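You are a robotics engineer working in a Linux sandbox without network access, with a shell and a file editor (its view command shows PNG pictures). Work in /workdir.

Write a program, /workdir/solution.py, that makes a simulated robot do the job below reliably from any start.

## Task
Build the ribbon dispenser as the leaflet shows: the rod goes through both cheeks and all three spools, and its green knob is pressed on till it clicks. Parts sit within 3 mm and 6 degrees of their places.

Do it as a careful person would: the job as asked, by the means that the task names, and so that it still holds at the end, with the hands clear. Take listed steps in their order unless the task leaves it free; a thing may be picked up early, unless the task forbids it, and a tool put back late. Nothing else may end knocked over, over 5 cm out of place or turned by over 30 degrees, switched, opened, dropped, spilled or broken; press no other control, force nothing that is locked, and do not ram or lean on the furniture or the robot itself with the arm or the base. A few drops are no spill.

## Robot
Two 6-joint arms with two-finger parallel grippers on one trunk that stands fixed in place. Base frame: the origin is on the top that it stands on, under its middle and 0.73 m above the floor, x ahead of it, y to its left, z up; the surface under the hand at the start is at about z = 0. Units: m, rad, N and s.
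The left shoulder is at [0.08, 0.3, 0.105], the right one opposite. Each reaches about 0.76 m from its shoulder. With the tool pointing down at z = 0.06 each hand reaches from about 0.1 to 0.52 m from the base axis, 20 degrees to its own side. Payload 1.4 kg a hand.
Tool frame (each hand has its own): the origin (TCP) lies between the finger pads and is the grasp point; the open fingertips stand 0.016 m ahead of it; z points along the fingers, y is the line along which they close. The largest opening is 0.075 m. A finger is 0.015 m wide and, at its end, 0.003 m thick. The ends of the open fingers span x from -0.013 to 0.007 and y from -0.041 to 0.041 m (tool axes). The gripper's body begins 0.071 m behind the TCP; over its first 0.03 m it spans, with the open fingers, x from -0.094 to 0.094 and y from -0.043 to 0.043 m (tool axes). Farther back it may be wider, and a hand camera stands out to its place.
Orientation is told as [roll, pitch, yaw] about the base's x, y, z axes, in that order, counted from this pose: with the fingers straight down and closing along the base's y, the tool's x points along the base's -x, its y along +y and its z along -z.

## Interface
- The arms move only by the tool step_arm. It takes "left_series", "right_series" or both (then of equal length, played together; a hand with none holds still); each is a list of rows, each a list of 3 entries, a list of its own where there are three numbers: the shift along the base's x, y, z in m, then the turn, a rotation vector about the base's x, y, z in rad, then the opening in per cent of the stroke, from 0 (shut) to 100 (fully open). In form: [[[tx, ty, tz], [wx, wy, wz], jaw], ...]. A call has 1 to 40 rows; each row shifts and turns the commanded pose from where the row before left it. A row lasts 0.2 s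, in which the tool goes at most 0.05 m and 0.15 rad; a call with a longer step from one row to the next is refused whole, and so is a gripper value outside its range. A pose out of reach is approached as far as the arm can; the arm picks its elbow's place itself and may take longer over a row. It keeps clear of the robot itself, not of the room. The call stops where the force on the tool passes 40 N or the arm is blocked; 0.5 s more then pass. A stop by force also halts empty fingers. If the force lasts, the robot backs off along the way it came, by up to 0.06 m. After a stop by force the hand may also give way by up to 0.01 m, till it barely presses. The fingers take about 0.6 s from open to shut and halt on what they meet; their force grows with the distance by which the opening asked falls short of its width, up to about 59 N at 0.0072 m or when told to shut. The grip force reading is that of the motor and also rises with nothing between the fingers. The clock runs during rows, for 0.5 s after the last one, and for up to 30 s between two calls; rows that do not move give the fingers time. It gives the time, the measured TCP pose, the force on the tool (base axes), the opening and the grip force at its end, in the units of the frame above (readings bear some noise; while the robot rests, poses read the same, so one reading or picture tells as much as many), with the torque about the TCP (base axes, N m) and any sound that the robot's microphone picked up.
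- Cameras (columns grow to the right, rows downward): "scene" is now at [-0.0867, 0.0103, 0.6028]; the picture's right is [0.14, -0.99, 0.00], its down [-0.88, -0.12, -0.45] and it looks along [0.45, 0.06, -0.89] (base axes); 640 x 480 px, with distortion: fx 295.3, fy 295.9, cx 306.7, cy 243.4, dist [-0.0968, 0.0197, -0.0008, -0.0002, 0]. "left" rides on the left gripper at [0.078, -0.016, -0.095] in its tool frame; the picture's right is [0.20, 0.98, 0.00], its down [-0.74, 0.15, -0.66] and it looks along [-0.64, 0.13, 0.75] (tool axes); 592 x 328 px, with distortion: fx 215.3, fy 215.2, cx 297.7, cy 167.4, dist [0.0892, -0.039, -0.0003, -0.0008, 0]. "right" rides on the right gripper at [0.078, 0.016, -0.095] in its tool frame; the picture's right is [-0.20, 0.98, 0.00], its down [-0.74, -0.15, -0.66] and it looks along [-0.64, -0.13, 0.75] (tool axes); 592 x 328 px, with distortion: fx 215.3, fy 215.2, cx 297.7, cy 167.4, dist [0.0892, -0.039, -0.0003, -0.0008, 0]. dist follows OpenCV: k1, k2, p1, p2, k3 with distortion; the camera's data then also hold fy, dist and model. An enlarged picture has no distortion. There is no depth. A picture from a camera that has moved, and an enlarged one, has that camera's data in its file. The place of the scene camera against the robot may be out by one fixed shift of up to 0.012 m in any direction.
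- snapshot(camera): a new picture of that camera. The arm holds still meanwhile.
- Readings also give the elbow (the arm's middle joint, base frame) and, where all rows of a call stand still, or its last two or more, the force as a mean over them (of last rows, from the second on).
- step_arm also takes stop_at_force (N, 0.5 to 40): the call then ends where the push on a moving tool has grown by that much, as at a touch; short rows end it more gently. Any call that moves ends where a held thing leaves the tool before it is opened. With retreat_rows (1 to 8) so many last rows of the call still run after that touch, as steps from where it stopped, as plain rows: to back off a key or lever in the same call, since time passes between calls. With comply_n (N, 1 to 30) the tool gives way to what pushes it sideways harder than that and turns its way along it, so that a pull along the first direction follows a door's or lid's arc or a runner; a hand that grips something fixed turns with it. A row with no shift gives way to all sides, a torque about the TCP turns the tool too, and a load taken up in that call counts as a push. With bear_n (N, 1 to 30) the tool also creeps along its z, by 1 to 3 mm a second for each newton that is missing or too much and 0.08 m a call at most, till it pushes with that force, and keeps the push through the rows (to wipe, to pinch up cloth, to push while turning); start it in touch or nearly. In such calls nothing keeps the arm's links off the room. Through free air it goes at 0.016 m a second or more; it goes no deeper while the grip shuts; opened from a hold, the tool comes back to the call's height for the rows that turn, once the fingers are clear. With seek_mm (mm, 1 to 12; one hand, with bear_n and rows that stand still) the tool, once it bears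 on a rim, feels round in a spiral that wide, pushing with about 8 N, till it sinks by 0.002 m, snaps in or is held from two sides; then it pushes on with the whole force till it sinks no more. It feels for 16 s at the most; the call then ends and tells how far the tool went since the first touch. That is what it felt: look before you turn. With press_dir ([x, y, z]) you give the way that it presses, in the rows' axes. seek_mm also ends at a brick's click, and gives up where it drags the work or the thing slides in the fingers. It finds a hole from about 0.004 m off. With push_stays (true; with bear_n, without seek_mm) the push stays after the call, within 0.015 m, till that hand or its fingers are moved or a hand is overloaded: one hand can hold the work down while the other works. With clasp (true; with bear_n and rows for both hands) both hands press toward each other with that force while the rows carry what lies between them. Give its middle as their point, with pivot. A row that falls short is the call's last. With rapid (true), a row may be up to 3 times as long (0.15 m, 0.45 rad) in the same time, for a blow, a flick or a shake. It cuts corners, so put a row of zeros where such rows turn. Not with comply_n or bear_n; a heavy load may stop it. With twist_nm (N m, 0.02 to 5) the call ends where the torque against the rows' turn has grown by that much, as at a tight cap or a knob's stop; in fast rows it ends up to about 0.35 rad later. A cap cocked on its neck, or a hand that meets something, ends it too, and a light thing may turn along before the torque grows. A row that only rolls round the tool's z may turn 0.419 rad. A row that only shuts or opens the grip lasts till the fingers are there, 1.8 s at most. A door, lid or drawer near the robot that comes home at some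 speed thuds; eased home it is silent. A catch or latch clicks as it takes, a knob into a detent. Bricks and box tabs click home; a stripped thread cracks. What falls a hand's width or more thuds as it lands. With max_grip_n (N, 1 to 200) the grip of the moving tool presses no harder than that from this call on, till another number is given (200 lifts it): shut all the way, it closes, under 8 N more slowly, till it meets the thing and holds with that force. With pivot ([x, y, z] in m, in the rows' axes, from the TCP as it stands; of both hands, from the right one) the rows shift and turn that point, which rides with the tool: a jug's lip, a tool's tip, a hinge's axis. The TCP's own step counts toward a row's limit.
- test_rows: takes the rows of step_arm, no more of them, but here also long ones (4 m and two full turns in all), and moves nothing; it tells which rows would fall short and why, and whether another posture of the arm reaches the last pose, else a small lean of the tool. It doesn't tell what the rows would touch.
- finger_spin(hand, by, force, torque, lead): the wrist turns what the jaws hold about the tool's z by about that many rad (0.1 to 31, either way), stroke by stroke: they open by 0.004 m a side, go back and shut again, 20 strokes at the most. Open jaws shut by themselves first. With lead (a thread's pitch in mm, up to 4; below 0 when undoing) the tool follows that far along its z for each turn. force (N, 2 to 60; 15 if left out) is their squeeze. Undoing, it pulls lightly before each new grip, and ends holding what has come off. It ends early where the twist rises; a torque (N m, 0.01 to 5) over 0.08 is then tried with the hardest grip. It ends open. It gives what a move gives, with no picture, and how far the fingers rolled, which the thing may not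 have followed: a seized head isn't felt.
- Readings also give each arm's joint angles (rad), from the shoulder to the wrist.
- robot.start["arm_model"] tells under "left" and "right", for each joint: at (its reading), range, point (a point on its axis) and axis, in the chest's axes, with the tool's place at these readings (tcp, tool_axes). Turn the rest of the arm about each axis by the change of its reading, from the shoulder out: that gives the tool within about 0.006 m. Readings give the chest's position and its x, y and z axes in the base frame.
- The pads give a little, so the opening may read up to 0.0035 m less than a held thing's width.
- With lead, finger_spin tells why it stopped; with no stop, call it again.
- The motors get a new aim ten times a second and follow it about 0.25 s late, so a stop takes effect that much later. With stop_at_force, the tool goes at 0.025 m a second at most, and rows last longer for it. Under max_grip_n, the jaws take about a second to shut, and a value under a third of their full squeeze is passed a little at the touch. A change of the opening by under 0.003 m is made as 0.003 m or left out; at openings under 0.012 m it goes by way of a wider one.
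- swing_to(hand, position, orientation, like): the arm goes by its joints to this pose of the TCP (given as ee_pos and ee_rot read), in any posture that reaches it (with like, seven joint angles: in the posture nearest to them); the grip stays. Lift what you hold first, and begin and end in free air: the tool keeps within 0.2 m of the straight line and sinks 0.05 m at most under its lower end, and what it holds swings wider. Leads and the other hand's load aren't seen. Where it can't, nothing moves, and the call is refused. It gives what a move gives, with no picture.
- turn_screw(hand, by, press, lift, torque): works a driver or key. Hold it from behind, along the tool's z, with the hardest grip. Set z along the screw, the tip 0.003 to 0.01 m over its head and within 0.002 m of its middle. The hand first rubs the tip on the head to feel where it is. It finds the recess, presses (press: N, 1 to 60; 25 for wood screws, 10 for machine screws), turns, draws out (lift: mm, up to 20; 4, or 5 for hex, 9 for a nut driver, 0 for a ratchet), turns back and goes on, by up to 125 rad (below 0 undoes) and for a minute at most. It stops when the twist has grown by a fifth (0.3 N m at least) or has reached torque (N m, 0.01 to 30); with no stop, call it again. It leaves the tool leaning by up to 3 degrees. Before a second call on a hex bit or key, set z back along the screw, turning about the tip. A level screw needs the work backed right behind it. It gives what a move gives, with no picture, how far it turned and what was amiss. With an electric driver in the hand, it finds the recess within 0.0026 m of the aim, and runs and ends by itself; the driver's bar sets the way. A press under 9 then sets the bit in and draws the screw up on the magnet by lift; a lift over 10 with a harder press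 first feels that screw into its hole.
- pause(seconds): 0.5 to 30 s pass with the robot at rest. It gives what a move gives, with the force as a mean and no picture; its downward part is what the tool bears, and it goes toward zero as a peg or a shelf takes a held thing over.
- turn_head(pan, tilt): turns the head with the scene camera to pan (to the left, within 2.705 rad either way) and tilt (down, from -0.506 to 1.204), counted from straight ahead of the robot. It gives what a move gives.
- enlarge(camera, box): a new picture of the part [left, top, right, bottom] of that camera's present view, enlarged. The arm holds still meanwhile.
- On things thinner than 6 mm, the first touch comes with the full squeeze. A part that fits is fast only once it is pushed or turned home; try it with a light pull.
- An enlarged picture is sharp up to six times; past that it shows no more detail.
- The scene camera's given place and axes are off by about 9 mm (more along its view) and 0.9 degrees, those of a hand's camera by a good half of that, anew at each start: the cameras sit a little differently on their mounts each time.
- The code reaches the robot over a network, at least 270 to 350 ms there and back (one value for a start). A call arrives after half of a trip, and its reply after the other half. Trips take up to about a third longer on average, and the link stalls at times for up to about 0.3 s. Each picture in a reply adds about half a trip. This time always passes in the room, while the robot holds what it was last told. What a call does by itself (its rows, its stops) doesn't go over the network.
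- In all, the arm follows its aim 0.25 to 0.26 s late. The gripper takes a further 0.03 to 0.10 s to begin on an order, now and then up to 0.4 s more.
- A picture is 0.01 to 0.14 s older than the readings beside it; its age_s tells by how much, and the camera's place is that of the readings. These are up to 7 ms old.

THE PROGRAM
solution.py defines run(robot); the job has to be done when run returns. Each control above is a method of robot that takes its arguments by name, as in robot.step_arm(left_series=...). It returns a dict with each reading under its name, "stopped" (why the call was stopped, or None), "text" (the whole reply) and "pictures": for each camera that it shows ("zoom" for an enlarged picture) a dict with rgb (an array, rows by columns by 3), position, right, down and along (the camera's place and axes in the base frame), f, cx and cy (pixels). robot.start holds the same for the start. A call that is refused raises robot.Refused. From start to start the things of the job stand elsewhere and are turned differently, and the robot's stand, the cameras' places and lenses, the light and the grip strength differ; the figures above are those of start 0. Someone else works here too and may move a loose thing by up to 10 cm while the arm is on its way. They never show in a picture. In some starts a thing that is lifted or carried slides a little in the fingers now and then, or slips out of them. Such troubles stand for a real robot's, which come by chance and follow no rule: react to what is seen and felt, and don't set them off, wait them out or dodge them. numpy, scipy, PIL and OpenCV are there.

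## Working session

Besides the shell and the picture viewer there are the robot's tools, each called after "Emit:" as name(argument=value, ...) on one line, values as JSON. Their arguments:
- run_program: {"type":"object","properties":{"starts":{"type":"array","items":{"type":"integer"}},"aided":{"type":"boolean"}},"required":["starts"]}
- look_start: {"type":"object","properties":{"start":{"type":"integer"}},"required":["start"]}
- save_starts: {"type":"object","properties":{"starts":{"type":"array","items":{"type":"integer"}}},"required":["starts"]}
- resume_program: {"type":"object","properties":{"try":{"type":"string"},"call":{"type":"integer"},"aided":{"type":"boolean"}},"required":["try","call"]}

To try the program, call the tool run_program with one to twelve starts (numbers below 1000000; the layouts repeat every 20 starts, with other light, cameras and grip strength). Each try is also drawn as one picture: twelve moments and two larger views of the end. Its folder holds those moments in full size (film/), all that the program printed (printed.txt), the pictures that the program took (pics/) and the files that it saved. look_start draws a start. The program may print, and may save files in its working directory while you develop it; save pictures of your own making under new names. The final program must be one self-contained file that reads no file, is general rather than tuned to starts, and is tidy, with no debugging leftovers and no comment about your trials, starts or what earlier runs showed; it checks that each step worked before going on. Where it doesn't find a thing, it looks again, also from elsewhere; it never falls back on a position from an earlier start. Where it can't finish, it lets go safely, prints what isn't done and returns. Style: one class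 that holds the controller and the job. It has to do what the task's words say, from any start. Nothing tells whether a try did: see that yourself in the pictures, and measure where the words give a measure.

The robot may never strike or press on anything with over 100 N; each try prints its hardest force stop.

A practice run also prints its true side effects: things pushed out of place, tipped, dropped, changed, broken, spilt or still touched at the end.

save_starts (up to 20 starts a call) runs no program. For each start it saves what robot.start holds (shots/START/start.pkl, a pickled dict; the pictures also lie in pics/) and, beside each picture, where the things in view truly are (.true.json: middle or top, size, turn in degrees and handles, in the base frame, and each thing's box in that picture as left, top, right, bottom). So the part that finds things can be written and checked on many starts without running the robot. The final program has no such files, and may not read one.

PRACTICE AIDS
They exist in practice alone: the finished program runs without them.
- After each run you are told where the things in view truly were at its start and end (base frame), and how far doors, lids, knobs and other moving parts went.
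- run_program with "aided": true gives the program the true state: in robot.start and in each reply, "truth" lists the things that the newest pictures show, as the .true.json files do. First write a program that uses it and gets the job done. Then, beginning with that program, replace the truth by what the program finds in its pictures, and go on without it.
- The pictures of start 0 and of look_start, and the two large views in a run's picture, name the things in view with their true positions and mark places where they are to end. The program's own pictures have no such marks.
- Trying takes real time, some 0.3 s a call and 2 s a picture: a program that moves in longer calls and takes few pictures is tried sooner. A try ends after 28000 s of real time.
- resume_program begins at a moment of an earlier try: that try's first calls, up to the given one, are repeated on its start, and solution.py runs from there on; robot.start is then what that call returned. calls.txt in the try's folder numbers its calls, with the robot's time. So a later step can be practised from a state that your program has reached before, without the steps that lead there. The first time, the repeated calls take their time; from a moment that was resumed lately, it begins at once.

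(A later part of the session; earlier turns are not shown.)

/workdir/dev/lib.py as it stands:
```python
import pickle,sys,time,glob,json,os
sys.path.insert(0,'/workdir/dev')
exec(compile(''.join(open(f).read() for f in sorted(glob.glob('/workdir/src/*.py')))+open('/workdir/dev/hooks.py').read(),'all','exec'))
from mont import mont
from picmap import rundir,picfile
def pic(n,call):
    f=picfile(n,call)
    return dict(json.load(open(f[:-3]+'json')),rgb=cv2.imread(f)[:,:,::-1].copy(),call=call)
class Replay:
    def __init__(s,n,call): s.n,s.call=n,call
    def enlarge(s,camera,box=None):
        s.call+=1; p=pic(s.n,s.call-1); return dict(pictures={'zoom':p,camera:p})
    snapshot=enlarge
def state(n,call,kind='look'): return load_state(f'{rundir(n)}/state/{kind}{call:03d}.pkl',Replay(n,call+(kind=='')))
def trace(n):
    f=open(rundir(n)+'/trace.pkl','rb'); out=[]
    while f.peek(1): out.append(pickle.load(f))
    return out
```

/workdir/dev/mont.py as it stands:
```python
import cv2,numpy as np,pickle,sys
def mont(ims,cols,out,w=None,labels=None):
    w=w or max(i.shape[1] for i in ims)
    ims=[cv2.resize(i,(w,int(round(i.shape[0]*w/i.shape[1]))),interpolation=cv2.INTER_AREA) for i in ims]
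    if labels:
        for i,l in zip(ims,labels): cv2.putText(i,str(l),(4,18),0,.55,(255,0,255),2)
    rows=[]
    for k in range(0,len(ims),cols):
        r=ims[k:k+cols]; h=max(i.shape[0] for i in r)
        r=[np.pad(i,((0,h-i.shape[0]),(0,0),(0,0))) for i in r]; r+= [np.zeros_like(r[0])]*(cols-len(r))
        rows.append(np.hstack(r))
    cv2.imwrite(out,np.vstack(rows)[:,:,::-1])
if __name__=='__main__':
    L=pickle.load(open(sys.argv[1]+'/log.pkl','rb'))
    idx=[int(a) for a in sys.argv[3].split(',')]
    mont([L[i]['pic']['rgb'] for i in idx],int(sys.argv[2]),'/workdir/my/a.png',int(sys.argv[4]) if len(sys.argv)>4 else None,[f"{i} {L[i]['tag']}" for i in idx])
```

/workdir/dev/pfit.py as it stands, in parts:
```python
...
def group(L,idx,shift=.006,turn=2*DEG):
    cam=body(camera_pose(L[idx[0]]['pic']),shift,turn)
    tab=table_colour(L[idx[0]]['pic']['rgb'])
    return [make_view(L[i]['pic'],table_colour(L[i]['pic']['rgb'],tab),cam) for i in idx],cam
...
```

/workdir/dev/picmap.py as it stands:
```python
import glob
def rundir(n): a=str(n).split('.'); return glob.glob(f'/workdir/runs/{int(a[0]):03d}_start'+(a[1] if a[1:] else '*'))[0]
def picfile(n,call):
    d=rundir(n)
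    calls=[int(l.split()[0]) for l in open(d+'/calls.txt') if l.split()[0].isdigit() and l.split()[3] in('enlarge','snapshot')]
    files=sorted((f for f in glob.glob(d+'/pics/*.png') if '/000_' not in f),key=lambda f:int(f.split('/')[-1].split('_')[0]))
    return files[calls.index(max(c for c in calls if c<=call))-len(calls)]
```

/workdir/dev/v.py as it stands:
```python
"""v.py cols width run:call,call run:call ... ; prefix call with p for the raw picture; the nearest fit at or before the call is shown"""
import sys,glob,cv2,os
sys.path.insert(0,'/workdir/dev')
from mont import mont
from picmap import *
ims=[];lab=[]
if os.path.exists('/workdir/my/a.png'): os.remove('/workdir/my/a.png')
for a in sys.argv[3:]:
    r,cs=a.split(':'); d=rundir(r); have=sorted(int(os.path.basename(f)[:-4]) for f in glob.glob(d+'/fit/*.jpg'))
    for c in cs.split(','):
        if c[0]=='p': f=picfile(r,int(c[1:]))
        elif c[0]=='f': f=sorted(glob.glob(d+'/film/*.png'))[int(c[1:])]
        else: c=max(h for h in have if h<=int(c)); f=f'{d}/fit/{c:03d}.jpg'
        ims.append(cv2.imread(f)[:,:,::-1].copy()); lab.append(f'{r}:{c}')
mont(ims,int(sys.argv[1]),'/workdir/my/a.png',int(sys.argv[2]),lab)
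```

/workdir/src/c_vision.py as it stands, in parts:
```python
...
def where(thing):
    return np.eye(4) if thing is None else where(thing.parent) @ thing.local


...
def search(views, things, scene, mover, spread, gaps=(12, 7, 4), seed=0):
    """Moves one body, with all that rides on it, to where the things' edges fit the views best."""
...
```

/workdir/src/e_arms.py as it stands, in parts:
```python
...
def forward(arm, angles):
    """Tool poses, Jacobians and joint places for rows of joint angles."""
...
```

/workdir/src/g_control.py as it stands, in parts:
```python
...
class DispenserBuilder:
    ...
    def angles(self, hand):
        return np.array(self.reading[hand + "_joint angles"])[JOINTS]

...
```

```bash
cd /workdir && grep -n "" runs/035_start100/log.txt | awk -F'[][ ]' '$2>=405 && $2<=447' | grep -v "lock\|hand .*error\|test" | cut -c1-250 | head -60; python3 dev/v.py 3 500 35.100:425,428,437,438,f8,f9
```

```text
643:[405 642]   step 1 {'max_grip_n': 200} l [ 182.  -222.1   54.4] F[-0.8  0.1  0.7] g22.9/58 
644:[406 644]   step 5  l [ 181.8 -220.2   66.8] F[-0.8  3.4 -1.8] g22.9/59 
645:[406 644] DROP knob 16
646:[407 650]   step 20  l [256.8  67.1 146.7] F[ 0.8 -1.4  0.3] g0.0/45 STOP injected drop heard: thud
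647:[407 650] TROUBLE RuntimeError('the knob has left the hand') 
648:[407 650] CHECKPOINT trouble
649:[408 651]   step 1  l [256.8  67.1 146.7] F[ 0.2 -0.6  1. ] g0.0/45 
650:[409 652]   step 1  l [256.7  67.1 146.8] F[ 0.5 -1.4  0.9] g8.0/0 
651:[410 654]   step 4  l [254.1  69.7 191.5] F[-1.4  1.3 -2.1] g8.0/0 
652:[411 659]   step 22  l [217.6 413.4 134.4] F[ 0.5 -0.7  0.4] g8.0/0 
654:[412 659]   fit s412 base:91(-1.6 -0.1 -0.5 y0.1) rod:42(-1.8 3.7 -0.3) c1:92(-1.6 0.1 0.1 y0.3) c2:85(-1.5 0.1 0.1 y0.1) red:66(-1.4 -0.4 0.3) yellow:86(-2.0 -0.0 0.4) blue:93(-1.5 -0.9 0.4)
656:[413 659]   fit s413 rod rest:93(-1.4 -0.5 -0.0 y0.5)
658:[414 659]   fit s414 rack:98
660:[415 659]   fit s415 spool rest:95
663:[418 659]    seats knob [np.float64(0.0), np.float64(0.0)]
664:[419 659]    loose knob [-0.83  0.83  0.83 -0.82  0.82  0.81 -0.81  0.81]
665:[419 659]   fit s419 knob:91(-1.8 -0.0 0.0) 0.8286924939467313
666:[419 659] FOUND knob scene 0.8 None [289.2   49.96  11.05] [-1.  0. -0.] (-1.8 -0.0 0.0)
667:[420 659] CHECKPOINT knob
669:[427 659] station knob right rod rest [ 197.21 -208.42   22.  ] [ 0.57 -0.82  0.  ] [4.98]
670:[427 659] carry knob right 3.990126522267677 grip 8 0.046
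671:[428 681]   step 25  r [295.9  42.3  71.3] F[1.7 0.2 0.5] g74.9/0 
672:[429 683]   step 6  r [294.   42.7  68.3] F[-0.5 -1.8  0.1] g74.9/0 
673:[429 683]    sag (0.2 -0.9 0.3 | 0.1 -0.1 -0.0) miss (0.3 -1.4 0.5 | 0.1 -0.2 -0.1)
678:[431 683]   fit s430,r431 base:92,82(-1.6 -0.2 -0.5 y0.1) rod:39,28(-1.9 3.6 -0.2) c1:94,80(-1.6 -0.0 0.1 y0.3) c2:85,82(-1.7 0.0 0.2 y0.0) red:66,50(-1.2 -0.4 0.3) yellow:86,58(-1.9 -0.0 -0.2) blue:71,74(-1.4 -0.6 0.2) knob:97,95(-1.9 -0.2 0.1)
680:[432 689]   step 7  r [291.8  46.7  31.7] F[0.3 0.4 1.2] g45.8/0 
682:[433 689]   fit r433 knob:60(-1.6 -0.0 0.1)
684:[434 692]   step 6  r [292.   47.3  30.5] F[ 0.5  0.9 -0.4] g45.8/0 
685:[435 693]   step 1  r [292.1  47.3  29.3] F[0.2 0.1 0.6] g26.9/0 
686:[436 696]   step 8  r [291.5  46.5  23.1] F[ 0.2 -0.3 -1. ] g26.9/0 
687:[437 697]   step 1 {'max_grip_n': 200} r [291.6  46.5  23.1] F[-1.  -0.7 -0.5] g22.6/59 
688:[438 699]   step 4  r [291.6  44.8  38.6] F[-0.3  0.6 -1.7] g22.6/59 
689:[439 705]   step 28  r [ 192.6 -210.9   82.9] F[-2.2  2.5 13.7] g22.6/59 
690:[439 705] TROUBLE RuntimeError('the right hand did not get to its place') 
691:[439 705] CHECKPOINT trouble
692:[440 708]   step 7  r [ 194.1 -212.5   85.5] F[-1.2  1.3  0.9] g22.6/59 
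693:[441 714]   step 26  r [292.6  45.6  60.9] F[0.5 0.4 0.6] g22.6/58 
694:[442 716]   step 7  r [291.3  45.   48.6] F[-0.4 -0.4  0.3] g22.6/59 
695:[442 716]    sag (-0.3 -1.0 0.3 | -0.0 -0.1 -0.1) miss (-0.4 -1.6 0.6 | -0.0 -0.2 -0.2)
696:[443 718]   step 6  r [292.4  46.6  35.3] F[ 1.5 -0.7  1.7] g22.6/59 
697:[444 719]   step 1  r [292.6  46.5  35.5] F[ 0.2 -1.  -0.1] g22.6/59 
698:[445 721]   step 1  r [292.5  46.5  35.3] F[ 0.3  0.7 -0.1] g30.6/0 
699:[446 723]   step 4  r [291.6  45.7  75.8] F[-0.6 -0.7 -1.1] g30.6/0 
700:[447 728]   step 22  r [ 215.7 -403.7  128.8] F[ 2.8 -1.   1.1] g30.6/0 
```

View /workdir/my/a.png

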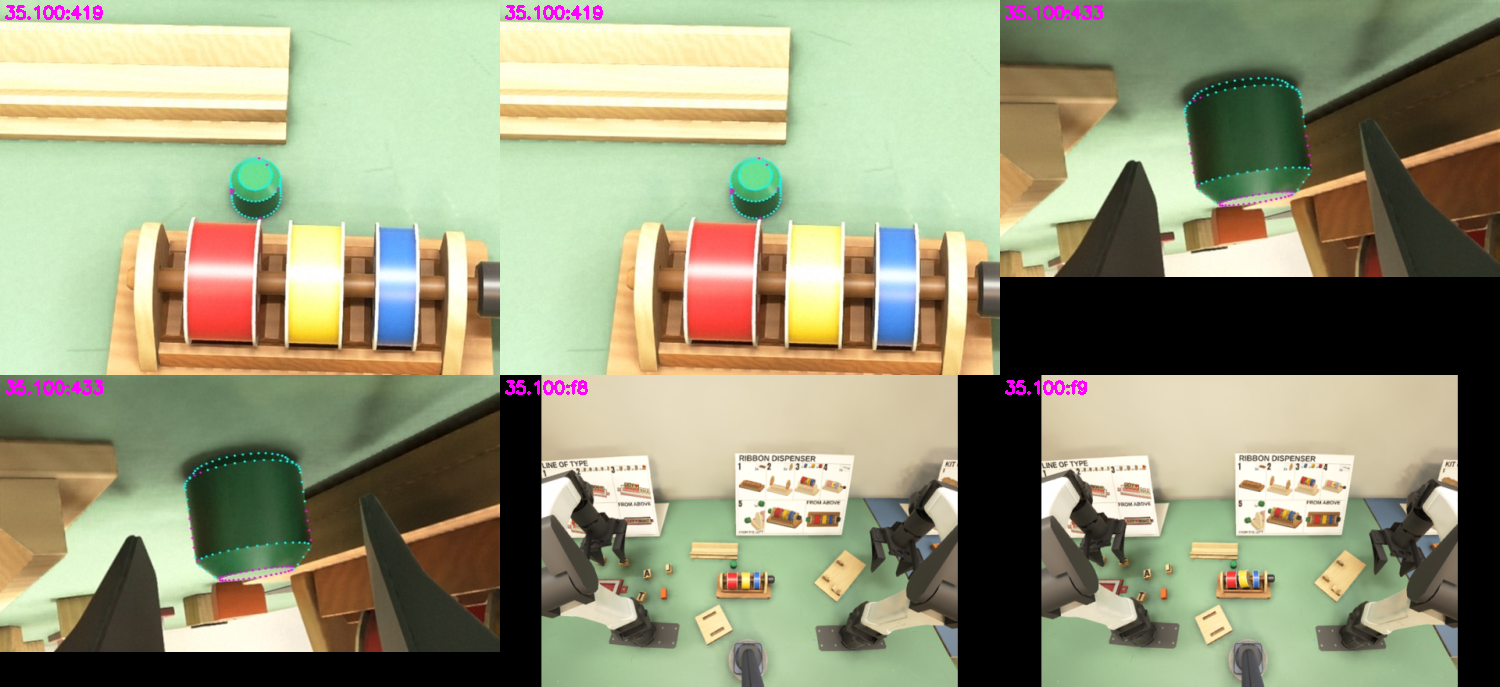

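```bash
cd /workdir && grep -E "TROUBLE|carry|station|FOUND|fit s[0-9]+ rod rest" runs/035_start100/log.txt | tail -22 | cut -c1-200; cd dev; python3 - <<'E'
from lib import *
T=trace('35.100')
for c,name,k,r in T:
    if c in (438,439,440): print(c,r['right_joint angles'],r['right_ee_rot'],r['right_moment'])
j=state('35.100',439,'')
print(j.hands['right'].arm.limits)
h=j.hands['right']; print(h.local, where(j.cameras['right'])[:3,3], h.command[:3,3])
for t in j.things.values(): print(t.name, where(t)[:3,3])
print(forward(h.arm,j.angles('right')[None])[2])
E
```

```text
[533 1080] FOUND rod scene 0.77 None [227.44 -75.86  22.76] [0.03 0.05 1.  ] (12.4 -4.9 -27.8)
[536 1080] FOUND red scene 0.84 base [213.38  47.87  48.34] [-0.01  0.    1.  ] (-1.6 -0.1 0.3)
[539 1080] carry red left 2.160890320554726 grip 3 0.075
[554 1154] TROUBLE RuntimeError('the base is not where it was') 
[560 1169] TROUBLE in put_back: the base is not where it was
[572 1190]   fit s572 rod rest:40(-46.5 48.5 0.0 y-0.1)
[581 1190] FOUND rod scene 0.69 None [231.   -74.52  28.27] [ 0.06 -0.01  1.  ] (23.3 -5.1 -29.3)
[584 1190] carry red left 2.53696939860015 grip 3 0.075
[599 1260] TROUBLE RuntimeError('the base is not where it was') 
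[612 1288]   fit s612 rod rest:40(-46.8 48.7 0.0 y-0.1)
[627 1288] FOUND rod scene 0.49 None [ 445.08 -508.36   13.11] [0.05 0.06 1.  ] (185.1 -577.6 -48.7 t93)
[631 1288] FOUND yellow scene 0.67 None [216.79   9.69  57.77] [-0.3   0.08  0.95] (-1.2 -0.3 0.8 t73)
[634 1288] carry red left 2.9253419360826562 grip 3 0.075
[638 1502] TROUBLE RuntimeError('the base is not where it was') 
[641 1509]   fit s641 rod rest:40(-47.0 48.9 0.0 y-0.1)
[651 1509] FOUND rod scene 0.5 None [ 445.09 -508.47   13.18] [0.05 0.07 1.  ] (185.0 -577.6 -48.7 t93)
[654 1509] carry red left 3.328256420025461 grip 3 0.075
[660 1556] TROUBLE RuntimeError('the red is not where it was') 
[667 1568]   fit s667 rod rest:39(-47.3 49.2 0.0 y-0.1)
[680 1568] FOUND rod scene 0.48 None [ 445.25 -508.65   12.97] [ 0.05 -0.    1.  ] (185.3 -577.9 -48.8 t93)
[683 1568] carry red left 3.7210625924549916 grip 3 0.075
[687 1631] TROUBLE RuntimeError('the base is not where it was') 
438 [0.74, 0.522, 0.0, 1.616, 0.908, 0.702, -1.4] [0.054, -0.871, 2.159] [0.04, -0.02, -0.05]
439 [1.337, 0.113, 0.0, 2.272, 1.358, 2.112, -0.641] [-0.003, 0.787, 2.147] [0.46, 0.13, 0.07]
440 [1.333, 0.11, 0.0, 2.276, 1.367, 2.124, -0.646] [0.0, 0.799, 2.157] [-0.04, -0.02, 0.01]
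[[-2.58  3.02]
 [-1.54  2.06]
 [ 0.03  3.05]
 [-1.54  1.54]
 [ 0.03  3.11]
 [-2.06  2.06]]
[[ 0.41 -0.8   0.44  0.2 ]
 [-0.54 -0.6  -0.59 -0.21]
 [ 0.73  0.   -0.68  0.09]
 [ 0.    0.    0.    1.  ]] [ 0.18 -0.2   0.2 ] [ 0.18 -0.2   0.06]
base [0.22 0.03 0.  ]
rod rest [ 0.26 -0.25  0.  ]
rod [ 0.22 -0.06  0.05]
knob [ 0.21 -0.21  0.08]
rack [0.09 0.1  0.  ]
cheek 1 [0.22 0.09 0.05]
cheek 2 [ 0.22 -0.04  0.05]
spool rest [0.36 0.12 0.  ]
red [0.22 0.06 0.05]
yellow [0.22 0.02 0.05]
blue [ 0.22 -0.01  0.05]
[[[ 0.06 -0.3   0.06]
  [ 0.06 -0.28  0.11]
  [ 0.07 -0.25  0.37]
  [ 0.12 -0.05  0.23]
  [ 0.12 -0.05  0.15]
  [ 0.12 -0.11  0.14]]]
```

```bash
cd /workdir && awk -F'[][ ]' '$2>=448 && $2<=537' runs/035_start100/log.txt | grep -E "TROUBLE|carry|station|FOUND|fit|seats|F\[.*[0-9][0-9]\.[0-9]" | sed -E 's/ (c1|c2|yellow|blue):[^)]*\)//g' | cut -c1-190 | head -60; python3 dev/v.py 3 500 35.100:448,524,533,p526,f5,f6
```

```text
[448 728] BLIND   fit s448 base:15(12.8 61.3 -0.5 y20.0) rod:6(15.2 61.3 -0.2 t89) red:0(-0.2 61.2 -1.4 t82)
[451 728]   fit s451 rod rest:47(-46.1 48.0 0.0 y-0.2)
[452 728]   fit s452 knob:95(-1.9 -0.1 0.1)
[453 728]   fit s453 rack:98
[454 728]   fit s454 spool rest:95
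[457 728]    seats rod [np.float64(0.05), np.float64(0.58)]
[458 728]   fit s458 rod:34(3.7 -2.5 -11.0 t89) 0.5859926090187109
[459 728]   fit s459 rod:25(-94.0 9.3 -24.2 t89) 0.26101980962852844
[460 728]   fit s460 rod:46(3.2 -2.9 -10.7 t89) 0.6558688775493454
[461 728]   fit s461 rod:44(172.4 -544.9 -38.2 t89) 0.27872261149045663
[462 728]   fit s462 rod:39(326.0 -500.1 -38.4 t89) 0.34244813551426556
[463 728]   fit s463 rod:24(142.4 -534.6 -38.3 t89) 0.3088739928415243
[464 728]   fit s464 rod:28(173.9 -481.2 -38.9 t89) 0.39690134786783143
[464 728] FOUND rod scene 0.63 None [ 175.36 -119.42   37.51] [ 0.   -0.03  1.  ] (3.2 -2.9 -10.7 t89)
[467 728]    seats blue [np.float64(0.0), np.float64(0.67)]
[467 728] FOUND blue scene 0.67 base [189.78 -77.04  48.45] [0. 0. 1.] (-1.2 -0.0 0.5)
[470 728]    seats yellow [np.float64(0.02), np.float64(0.68)]
[470 728] FOUND yellow scene 0.68 base [204.41 -46.03  48.48] [0. 0. 1.] (-1.6 -0.0 0.5)
[473 728]    seats red [np.float64(0.21), np.float64(0.42)]
[474 728]   fit s474 red:43(-2.6 -0.2 2.8 t82) 0.7604934492738319
[474 728] FOUND red scene 0.73 None [221.39  -7.24  52.84] [-0.15  0.02  0.99] (-2.6 -0.2 2.8 t82)
[477 942]   step 15  r [206.5 -41.8  90. ] F[0.9 0.5 2.4] g75.0/0 
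[478 944]   step 6  r [207.1 -41.1  87.2] F[ 0.3  0.5 -0.3] g75.0/0 
[480 944]   fit s479,r480 base:87,92(-0.9 0.1 -0.5 y-0.3)
[481 948]   step 9  r [200.  -34.9  43.4] F[0.5 0.  1.6] g75.0/0 
[482 948]   fit r482 base:80(-1.2 0.2 -0.5 y-0.4)
[483 952]   step 6  r [198.7 -35.7  40.7] F[-0.6  0.1  1.3] g75.0/0 
[484 953]   step 1 {'max_grip_n': 40} r [198.8 -35.5  40.9] F[-0.9 -0.4  2.6] g54.1/36 
[485 960]   step 29  r [308.2 -75.1 119.6] F[-3.  -2.7 -4.5] g54.1/36 
[486 964]   step 15  r [307.2 -74.3  39.5] F[1.  0.4 2.3] g54.1/36 
[487 965]   step 2  r [307.2 -74.7  39.6] F[0.3 0.6 0.6] g54.1/36 
[488 966]   step 1  r [307.2 -74.7  39.5] F[0.6 0.6 0.3] g62.2/0 
[489 968]   step 4  r [304.8 -76.1  80.9] F[-0.7 -0.9 -0.7] g62.2/0 
[490 974]   step 22  r [ 216.1 -402.9  129.9] F[ 0.9 -0.4 -0.3] g62.2/0 
[491 974]   fit s491 base:77(-1.4 -0.2 -0.5 y-0.5)
[492 974]   fit s492 rod rest:40(-46.3 48.2 0.0 y-0.1)
[493 974] BLIND   fit s493 rod:8(-96.3 18.8 -12.6)
[494 974]   fit s494 knob:92(-1.7 -0.2 0.0)
[495 974]   fit s495 rack:98
[496 974]   fit s496 spool rest:95
[497 974] BLIND   fit s497 red:3(-95.2 34.8 5.2)
[500 974]    seats rod [np.float64(0.05), np.float64(0.26)]
[501 974]   fit s501 rod:40(17.2 -9.0 -29.2) 0.8125
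[501 974] FOUND rod scene 0.78 None [ 328.88 -170.96   19.53] [ 0.01 -0.06  1.  ] (17.2 -9.0 -29.2)
[504 974]    seats red [np.float64(0.2), np.float64(0.64)]
[505 974]   fit s505 red:71(-1.0 -1.4 -0.9) 0.6798097496748196
[506 974]   fit s506 red:72(-0.9 -1.6 -0.8) 0.7353651197054575
[506 974] FOUND red scene 0.71 None [311.13 -44.64  47.19] [-0.06  0.09  0.99] (-0.9 -1.6 -0.8)
[509 1048]   step 22  r [306.  -75.3  93.5] F[-0.6 -1.5  1.1] g75.0/0 
[510 1050]   step 6  r [304.1 -74.7  89.9] F[-0.5 -1.8 -1.2] g75.0/0 
[512 1050]   fit s511,r512 base:79,82(-1.5 -0.3 -0.5 y-0.5)
[513 1055]   step 9  r [307.2 -73.7  40.6] F[2.5 1.8 1.5] g75.0/0 
[514 1055]   fit r514 base:88(-1.4 -0.2 -0.5 y-0.8)
[515 1058]   step 6  r [307.8 -73.7  39.5] F[ 0.5 -0.3  1.3] g75.0/0 
[516 1060]   step 1 {'max_grip_n': 40} r [307.1 -74.   39.1] F[-0.6 -0.3 -1. ] g54.1/36 
[517 1068]   step 35  r [207.8  19.1 116. ] F[-1.8 -1.9 -5. ] g54.1/36 
[518 1072]   step 15  r [207.1  18.3  40.7] F[0.5 0.3 4.9] g54.1/37 
[519 1073]   step 2  r [206.6  18.3  40.9] F[0.8 0.1 1.1] g54.1/36 
[520 1075]   step 1  r [206.4  18.3  40.9] F[ 0.7 -0.3 -0.2] g62.2/0 
[521 1076]   step 4  r [205.4  17.6  82.3] F[1.4 2.6 0.7] g62.2/0 
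```

View /workdir/my/a.png

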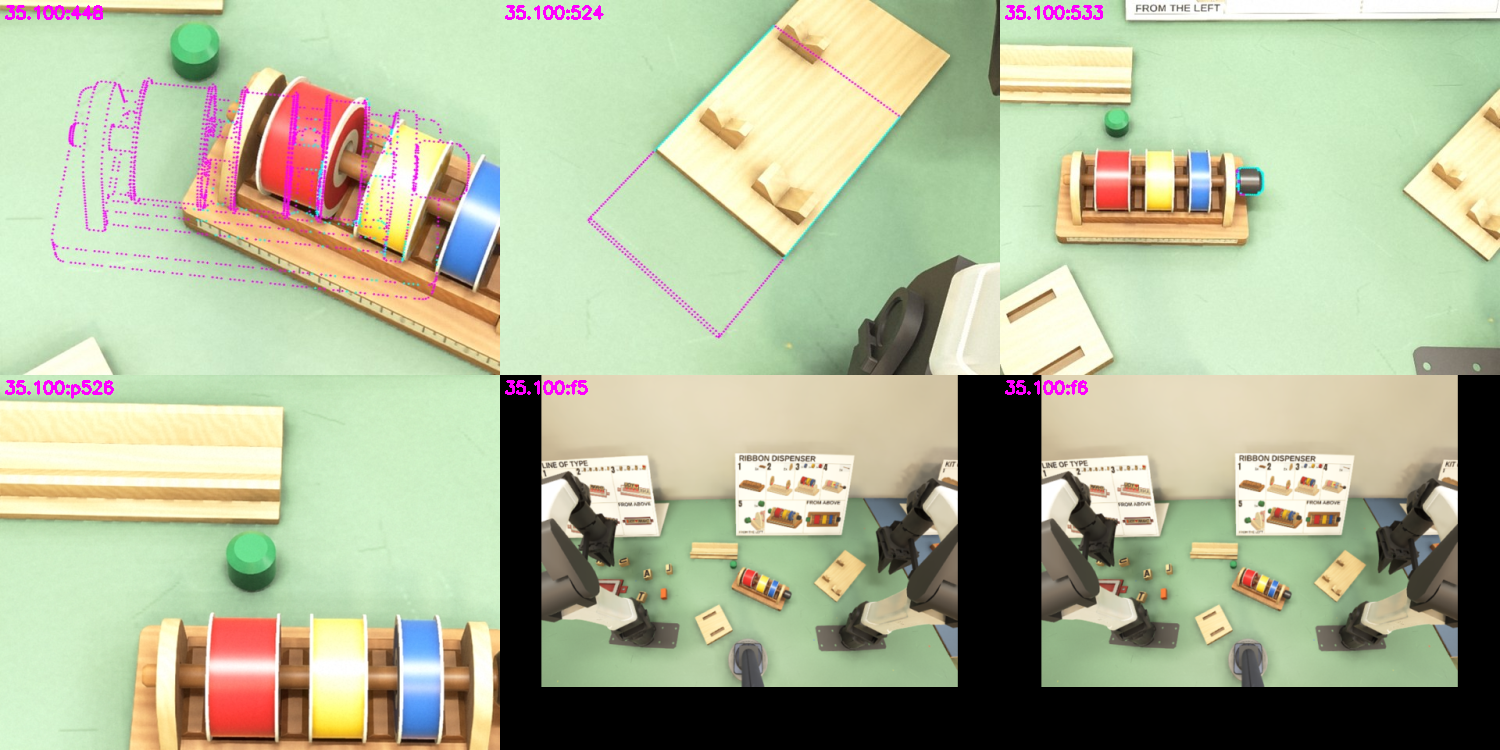

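```bash
cd /workdir/dev; cat t23.py t40.py; python3 - <<'E'
from lib import *
T=trace('35.100')
for c,name,k,r in T:
    if c==439: print((38.6+np.cumsum([x[0][2] for x in k['right_series']])*1e3).round())
for c,name,k,r in trace('35.105'):
    if c in (396,408,420,421,422,425): print(c,name,r.get('left_joint angles'),r.get('left_ee_pos'))
import re,collections
S=collections.defaultdict(list)
for d in glob.glob('/workdir/runs/03[47]_*'):
    for l in open(d+'/log.txt'):
        m=re.search(r'\]   fit s\d+ (base|rack|rod rest|spool rest):',l)
        if m:
            v=re.findall(r'(base|rack|rod rest|spool rest|rod|knob|c1|c2|red|yellow|blue):(\d+)',l)
            S[m.group(1),'mean'].append(np.mean([int(b) for a,b in v]))
            for a,b in v[1:]: S[m.group(1),a].append(int(b))
for k,v in sorted(S.items()): print(k,len(v),np.percentile(v,[0,5,25,50,100]).round())
E
```

```text
from lib import *
import ast
def cases(s):
    n=f'28.{s}'; L=open(rundir(n)+'/log.txt').read().split('\n'); out=[]
    for l in L:
        if 'CHECKPOINT lost' in l: out.append(dict(n=n,c=int(l[1:].split()[0]),name=l.split('lost ')[1],true=[]))
        elif ' TRUE ' in l: out[-1]['true'].append(ast.literal_eval(l[l.index('{'):]))
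    return out
if __name__=='__main__':
  only=sys.argv[2].split(',') if sys.argv[2:] else None
  for s in map(int,sys.argv[1].split(',')):
    cs=cases(s); job=state(cs[0]['n'],cs[0]['c'],''); cam=job.cameras['scene']; n=cs[0]['n']
    before=make_view(pic(n,8),cam)
    saved=pickle.load(open(f'/workdir/my/loose{s}.pkl','rb')) if os.path.exists(f'/workdir/my/loose{s}.pkl') else {}
    for k in cs:
        name=k['name']; part=job.things[name]; t0=time.time()
        over=make_view(pic(n,k['c']+1),cam)
        if only and name.split()[0] not in only:
            attach(part,None,saved[name],TUMBLED); before=over; continue
        attach(part,None,frame(-9*Z),TUMBLED)
        others=[apply(where(job.things[o]),[0,0,-.0085]) for o in CHEEKS if o!=name] if name in CHEEKS else [np.zeros(3)]
        i=int(np.argmax([np.linalg.norm(t['centre']-others[0]) for t in k['true']])); t=k['true'][i]
        view=make_view(pic(n,k['c']+3+i),cam)
        gs=part_guesses(over,before,name,state(n,k['c'],'').things[name].last,job.scene()); before=over
        d=[abs(np.linalg.norm(g[:2]-t['centre'][:2])-(0.076 if name=='rod' else 0)) for g in gs]
        j=int(np.argmin(np.array(d)+0.02*np.arange(len(d)))) if gs else -1
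        spot=gs[j] if gs and d[j]<0.035 else (np.array(t['centre']) if name!='rod' else gs[0])
        q,part.local=fit_loose(view,part,job.scene(),spot); part.expected=part.local; saved[name]=part.local
        p=apply(part.local,np.array(MIDDLE.get(name,(0,0,0)))*MM)
        print(s,name,'guess',j,np.round(np.array(d)[:j+1]*1e3),'q %.2f'%q,'err',(p-t['centre'])/MM,'axis z %.0f'%np.degrees(np.arcsin(part.local[2,0])),'true tilt',t['tilt'],'%.1fs'%(time.time()-t0),flush=True)
        cv2.imwrite(f'/workdir/my/loose_{s}_{name.replace(" ","")}.jpg',draw(view,[part],job.scene())[:,:,::-1])
    pickle.dump(saved,open(f'/workdir/my/loose{s}.pkl','wb'))
import re,glob,sys,collections,numpy as np
D=collections.defaultdict(list)
for f in sorted(sum([glob.glob(f'/workdir/runs/{r}*/log.txt') for r in sys.argv[1:]],[])):
    for l in open(f):
        m=re.search(r'fit ([slr]\d+(?:,[slr]\d+)*) (.*)',l)
        if not m: continue
        cams=m.group(1).split(',')
        for n,v in re.findall(r'((?:spool |rod )?\w+):([-\d,]+)',m.group(2)):
            for c,x in zip(cams,v.split(',')):
                if x!='-': D[n,'s' if c[0]=='s' else 'h'].append((int(x),f.split('/')[3][1:].replace('_start','.')+':'+c[1:]))
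for k in sorted(D):
    v=sorted(D[k]); a=np.array([x[0] for x in v])
    print(k,len(a),np.percentile(a,[1,5,25,50]).round(),*['%d@%s'%x for x in v[:5]])
[ 62.  85. 108. 131. 122. 114. 107. 100.  94.  89.  85.  81.  78.  76.  75.  74.  75.  75.  77.  79.  82.  84.  88.  92.  96. 101.  77.  54.]
396 step_arm [1.243, 1.108, 0.0, 0.372, 1.023, 1.634, -0.159] [0.2713, -0.2649, 0.0869]
408 step_arm [1.248, 1.121, 0.0, 0.339, 1.058, 1.642, -0.209] [0.2701, -0.262, 0.0881]
420 step_arm [1.246, 1.164, 0.0, 0.288, 1.063, 1.637, -0.209] [0.2718, -0.2662, 0.0794]
421 step_arm [1.246, 1.159, 0.0, 0.305, 1.049, 1.639, -0.211] [0.2723, -0.2669, 0.0778]
422 enlarge None None
425 enlarge None None
('base', 'blue') 61 [63. 66. 74. 91. 99.]
('base', 'c1') 133 [61. 71. 84. 87. 96.]
('base', 'c2') 115 [65. 77. 82. 89. 97.]
('base', 'knob') 17 [72. 74. 77. 81. 91.]
('base', 'mean') 160 [70. 77. 83. 86. 98.]
('base', 'red') 97 [50. 61. 66. 70. 85.]
('base', 'rod') 37 [37. 40. 68. 79. 91.]
('base', 'yellow') 78 [59. 62. 83. 88. 94.]
('rack', 'c1') 27 [70. 74. 86. 88. 95.]
('rack', 'c2') 45 [71. 76. 82. 87. 96.]
('rack', 'mean') 157 [60. 68. 73. 81. 99.]
('rod rest', 'knob') 140 [46. 48. 54. 74. 94.]
('rod rest', 'mean') 160 [72. 73. 77. 87. 99.]
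('rod rest', 'rod') 116 [69. 73. 77. 80. 85.]
('spool rest', 'blue') 99 [68. 69. 75. 80. 98.]
('spool rest', 'mean') 157 [47. 58. 69. 75. 98.]
('spool rest', 'red') 62 [72. 73. 77. 80. 92.]
('spool rest', 'yellow') 80 [64. 65. 70. 75. 86.]
```

```bash
cd /workdir; for d in runs/03[47]_*; do grep -E "TIP -81" $d/log.txt | tail -1 | awk '{printf "%s ", $0}' | sed -E 's/.*\(0, 0\) (\[[^]]*\]).*/\1/'; grep -A400 "TIP -81" $d/log.txt | grep -oE " rod:[^)]*\)" | head -5 | tr '\n' ' '; echo; done
```

```text
[-80.54   0.08  -0.57] rod:66(-1.6 -0.4 -0.5)  rod:56,80(-1.7 -0.6 -0.4)  rod:74(-1.8 -0.4 -0.5)  rod:55,-(-1.9 0.3 -2.5 t91)  rod:60,-(-2.1 0.3 -2.8 t91) 
[-81.07  -1.03  -0.63] rod:66(-1.0 0.1 -0.6)  rod:66,89(-1.0 -0.0 -0.4)  rod:67(-1.0 0.1 -0.4)  rod:80,-(-1.2 0.1 -0.2)  rod:85,-(-1.1 0.1 -0.1) 
[-80.34  -0.42   0.18] rod:68(-1.9 0.2 -0.5)  rod:64,72(-2.0 0.2 -0.3)  rod:56(-1.7 0.6 -0.4)  rod:70,-(-0.6 0.3 -1.4 t91)  rod:73,-(-0.4 0.3 -1.3 t91) 
[-79.35  -0.06  -0.7 ] rod:74(-1.8 0.5 -0.6)  rod:63,80(-2.0 0.4 -0.1)  rod:54(-2.2 1.3 -0.2)  rod:78,-(-1.2 0.5 -1.2)  rod:78,-(-1.1 0.5 -1.2) 
[-79.95  -1.22   0.01] rod:73(-1.5 -0.2 -0.5)  rod:64,85(-1.6 -0.3 -0.2)  rod:71(-1.6 -0.3 -0.3)  rod:79,-(-1.2 0.5 -0.8)  rod:77,-(-1.1 0.6 -1.0) 
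[-73.46   0.45   2.34] rod:38(-1.8 5.9 -0.3)  rod:73,90(-1.6 -0.5 -0.4)  rod:52(-1.3 0.8 -0.4)  rod:66,-(-0.6 0.4 -1.3)  rod:78,-(-0.4 0.4 -1.4) 
[-80.49   0.56  -0.84] rod:68(-1.5 0.7 -0.8)  rod:54,83(-1.8 0.5 -0.2)  rod:60(-1.8 0.5 -0.2)  rod:78,-(-1.9 -0.3 -0.6)  rod:79,-(-1.7 -0.2 -0.5) 
[-81.72   0.11  -0.26] rod:81(-1.7 0.4 -0.8)  rod:74,68(-1.9 0.1 -0.0)  rod:36(-1.8 1.1 -0.1)  rod:77,-(-0.3 1.1 -2.1 t91)  rod:79,-(-0.3 1.1 -2.0 t91) 
[-80.36   0.03   0.  ] rod:78(-1.4 0.6 -0.6)  rod:76(-1.4 0.5 -0.6)  rod:65,79(-1.6 0.4 -0.2)  rod:58(-1.4 0.5 -0.4)  rod:63,-(-1.9 0.3 -0.5) 
[-79.93  -0.45  -1.49] rod:41(-1.5 4.2 -0.4)  rod:63,93(-1.6 -0.1 -0.2)  rod:58(-1.8 0.1 -0.3)  rod:62,-(-1.2 0.4 -1.4)  rod:84,-(-0.9 0.4 -1.4) 
[-68.37   0.2    1.09] rod:37(-1.7 18.7 0.7 t92)  rod:81,93(-1.7 1.7 0.4 t92)  rod:71(-1.7 1.9 0.6 t92)  rod:70,-(-1.0 -0.3 -0.7)  rod:67,-(-0.9 -0.4 -0.6) 
[-80.87  -0.35  -0.24] rod:86(-1.3 -0.3 -0.4)  rod:66,75(-1.4 0.1 -0.4)  rod:42(-1.9 0.2 -0.5)  rod:71,-(-1.2 0.5 -1.1)  rod:70,-(-1.1 0.4 -1.0) 
[-81.02  -0.45  -0.57] rod:79(-0.9 0.8 -0.3)  rod:69,87(-0.9 0.7 -0.4)  rod:79(-1.1 0.9 -0.6)  rod:67,-(-1.5 0.7 -1.7 t91)  rod:58,-(-1.3 0.8 -1.5 t91) 
[-81.05   0.3   -0.4 ] rod:79(-1.6 -0.2 -0.2)  rod:63,87(-1.5 -0.1 -0.3)  rod:78(-1.5 -0.2 -0.3)  rod:70,-(-0.5 0.0 -0.8)  rod:75,-(-0.1 0.1 -0.9) 
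[-81.84   0.09  -0.25] rod:41(-1.7 -3.1 -0.1)  rod:41(-1.7 -3.2 -0.1)  rod:80,68(-1.6 -0.6 -0.2)  rod:47(-1.8 -0.4 -0.3)  rod:78,-(-1.5 0.2 -0.3) 
[-82.57  -0.01  -0.66] rod:83(-0.7 -0.3 -0.0)  rod:83(-0.7 -0.3 -0.0)  rod:82,74(-0.7 -0.3 0.0)  rod:50(-0.5 -0.3 -0.2)  rod:50,-(-1.0 0.5 -3.0 t91) 
[-81.29   0.35  -0.42] rod:75(-1.2 0.4 -0.7)  rod:62,78(-1.3 0.3 -0.3)  rod:66(-1.5 0.1 -0.3)  rod:78,-(-0.9 0.2 -0.0 t91)  rod:75,-(-1.9 0.2 0.2 t91) 
```

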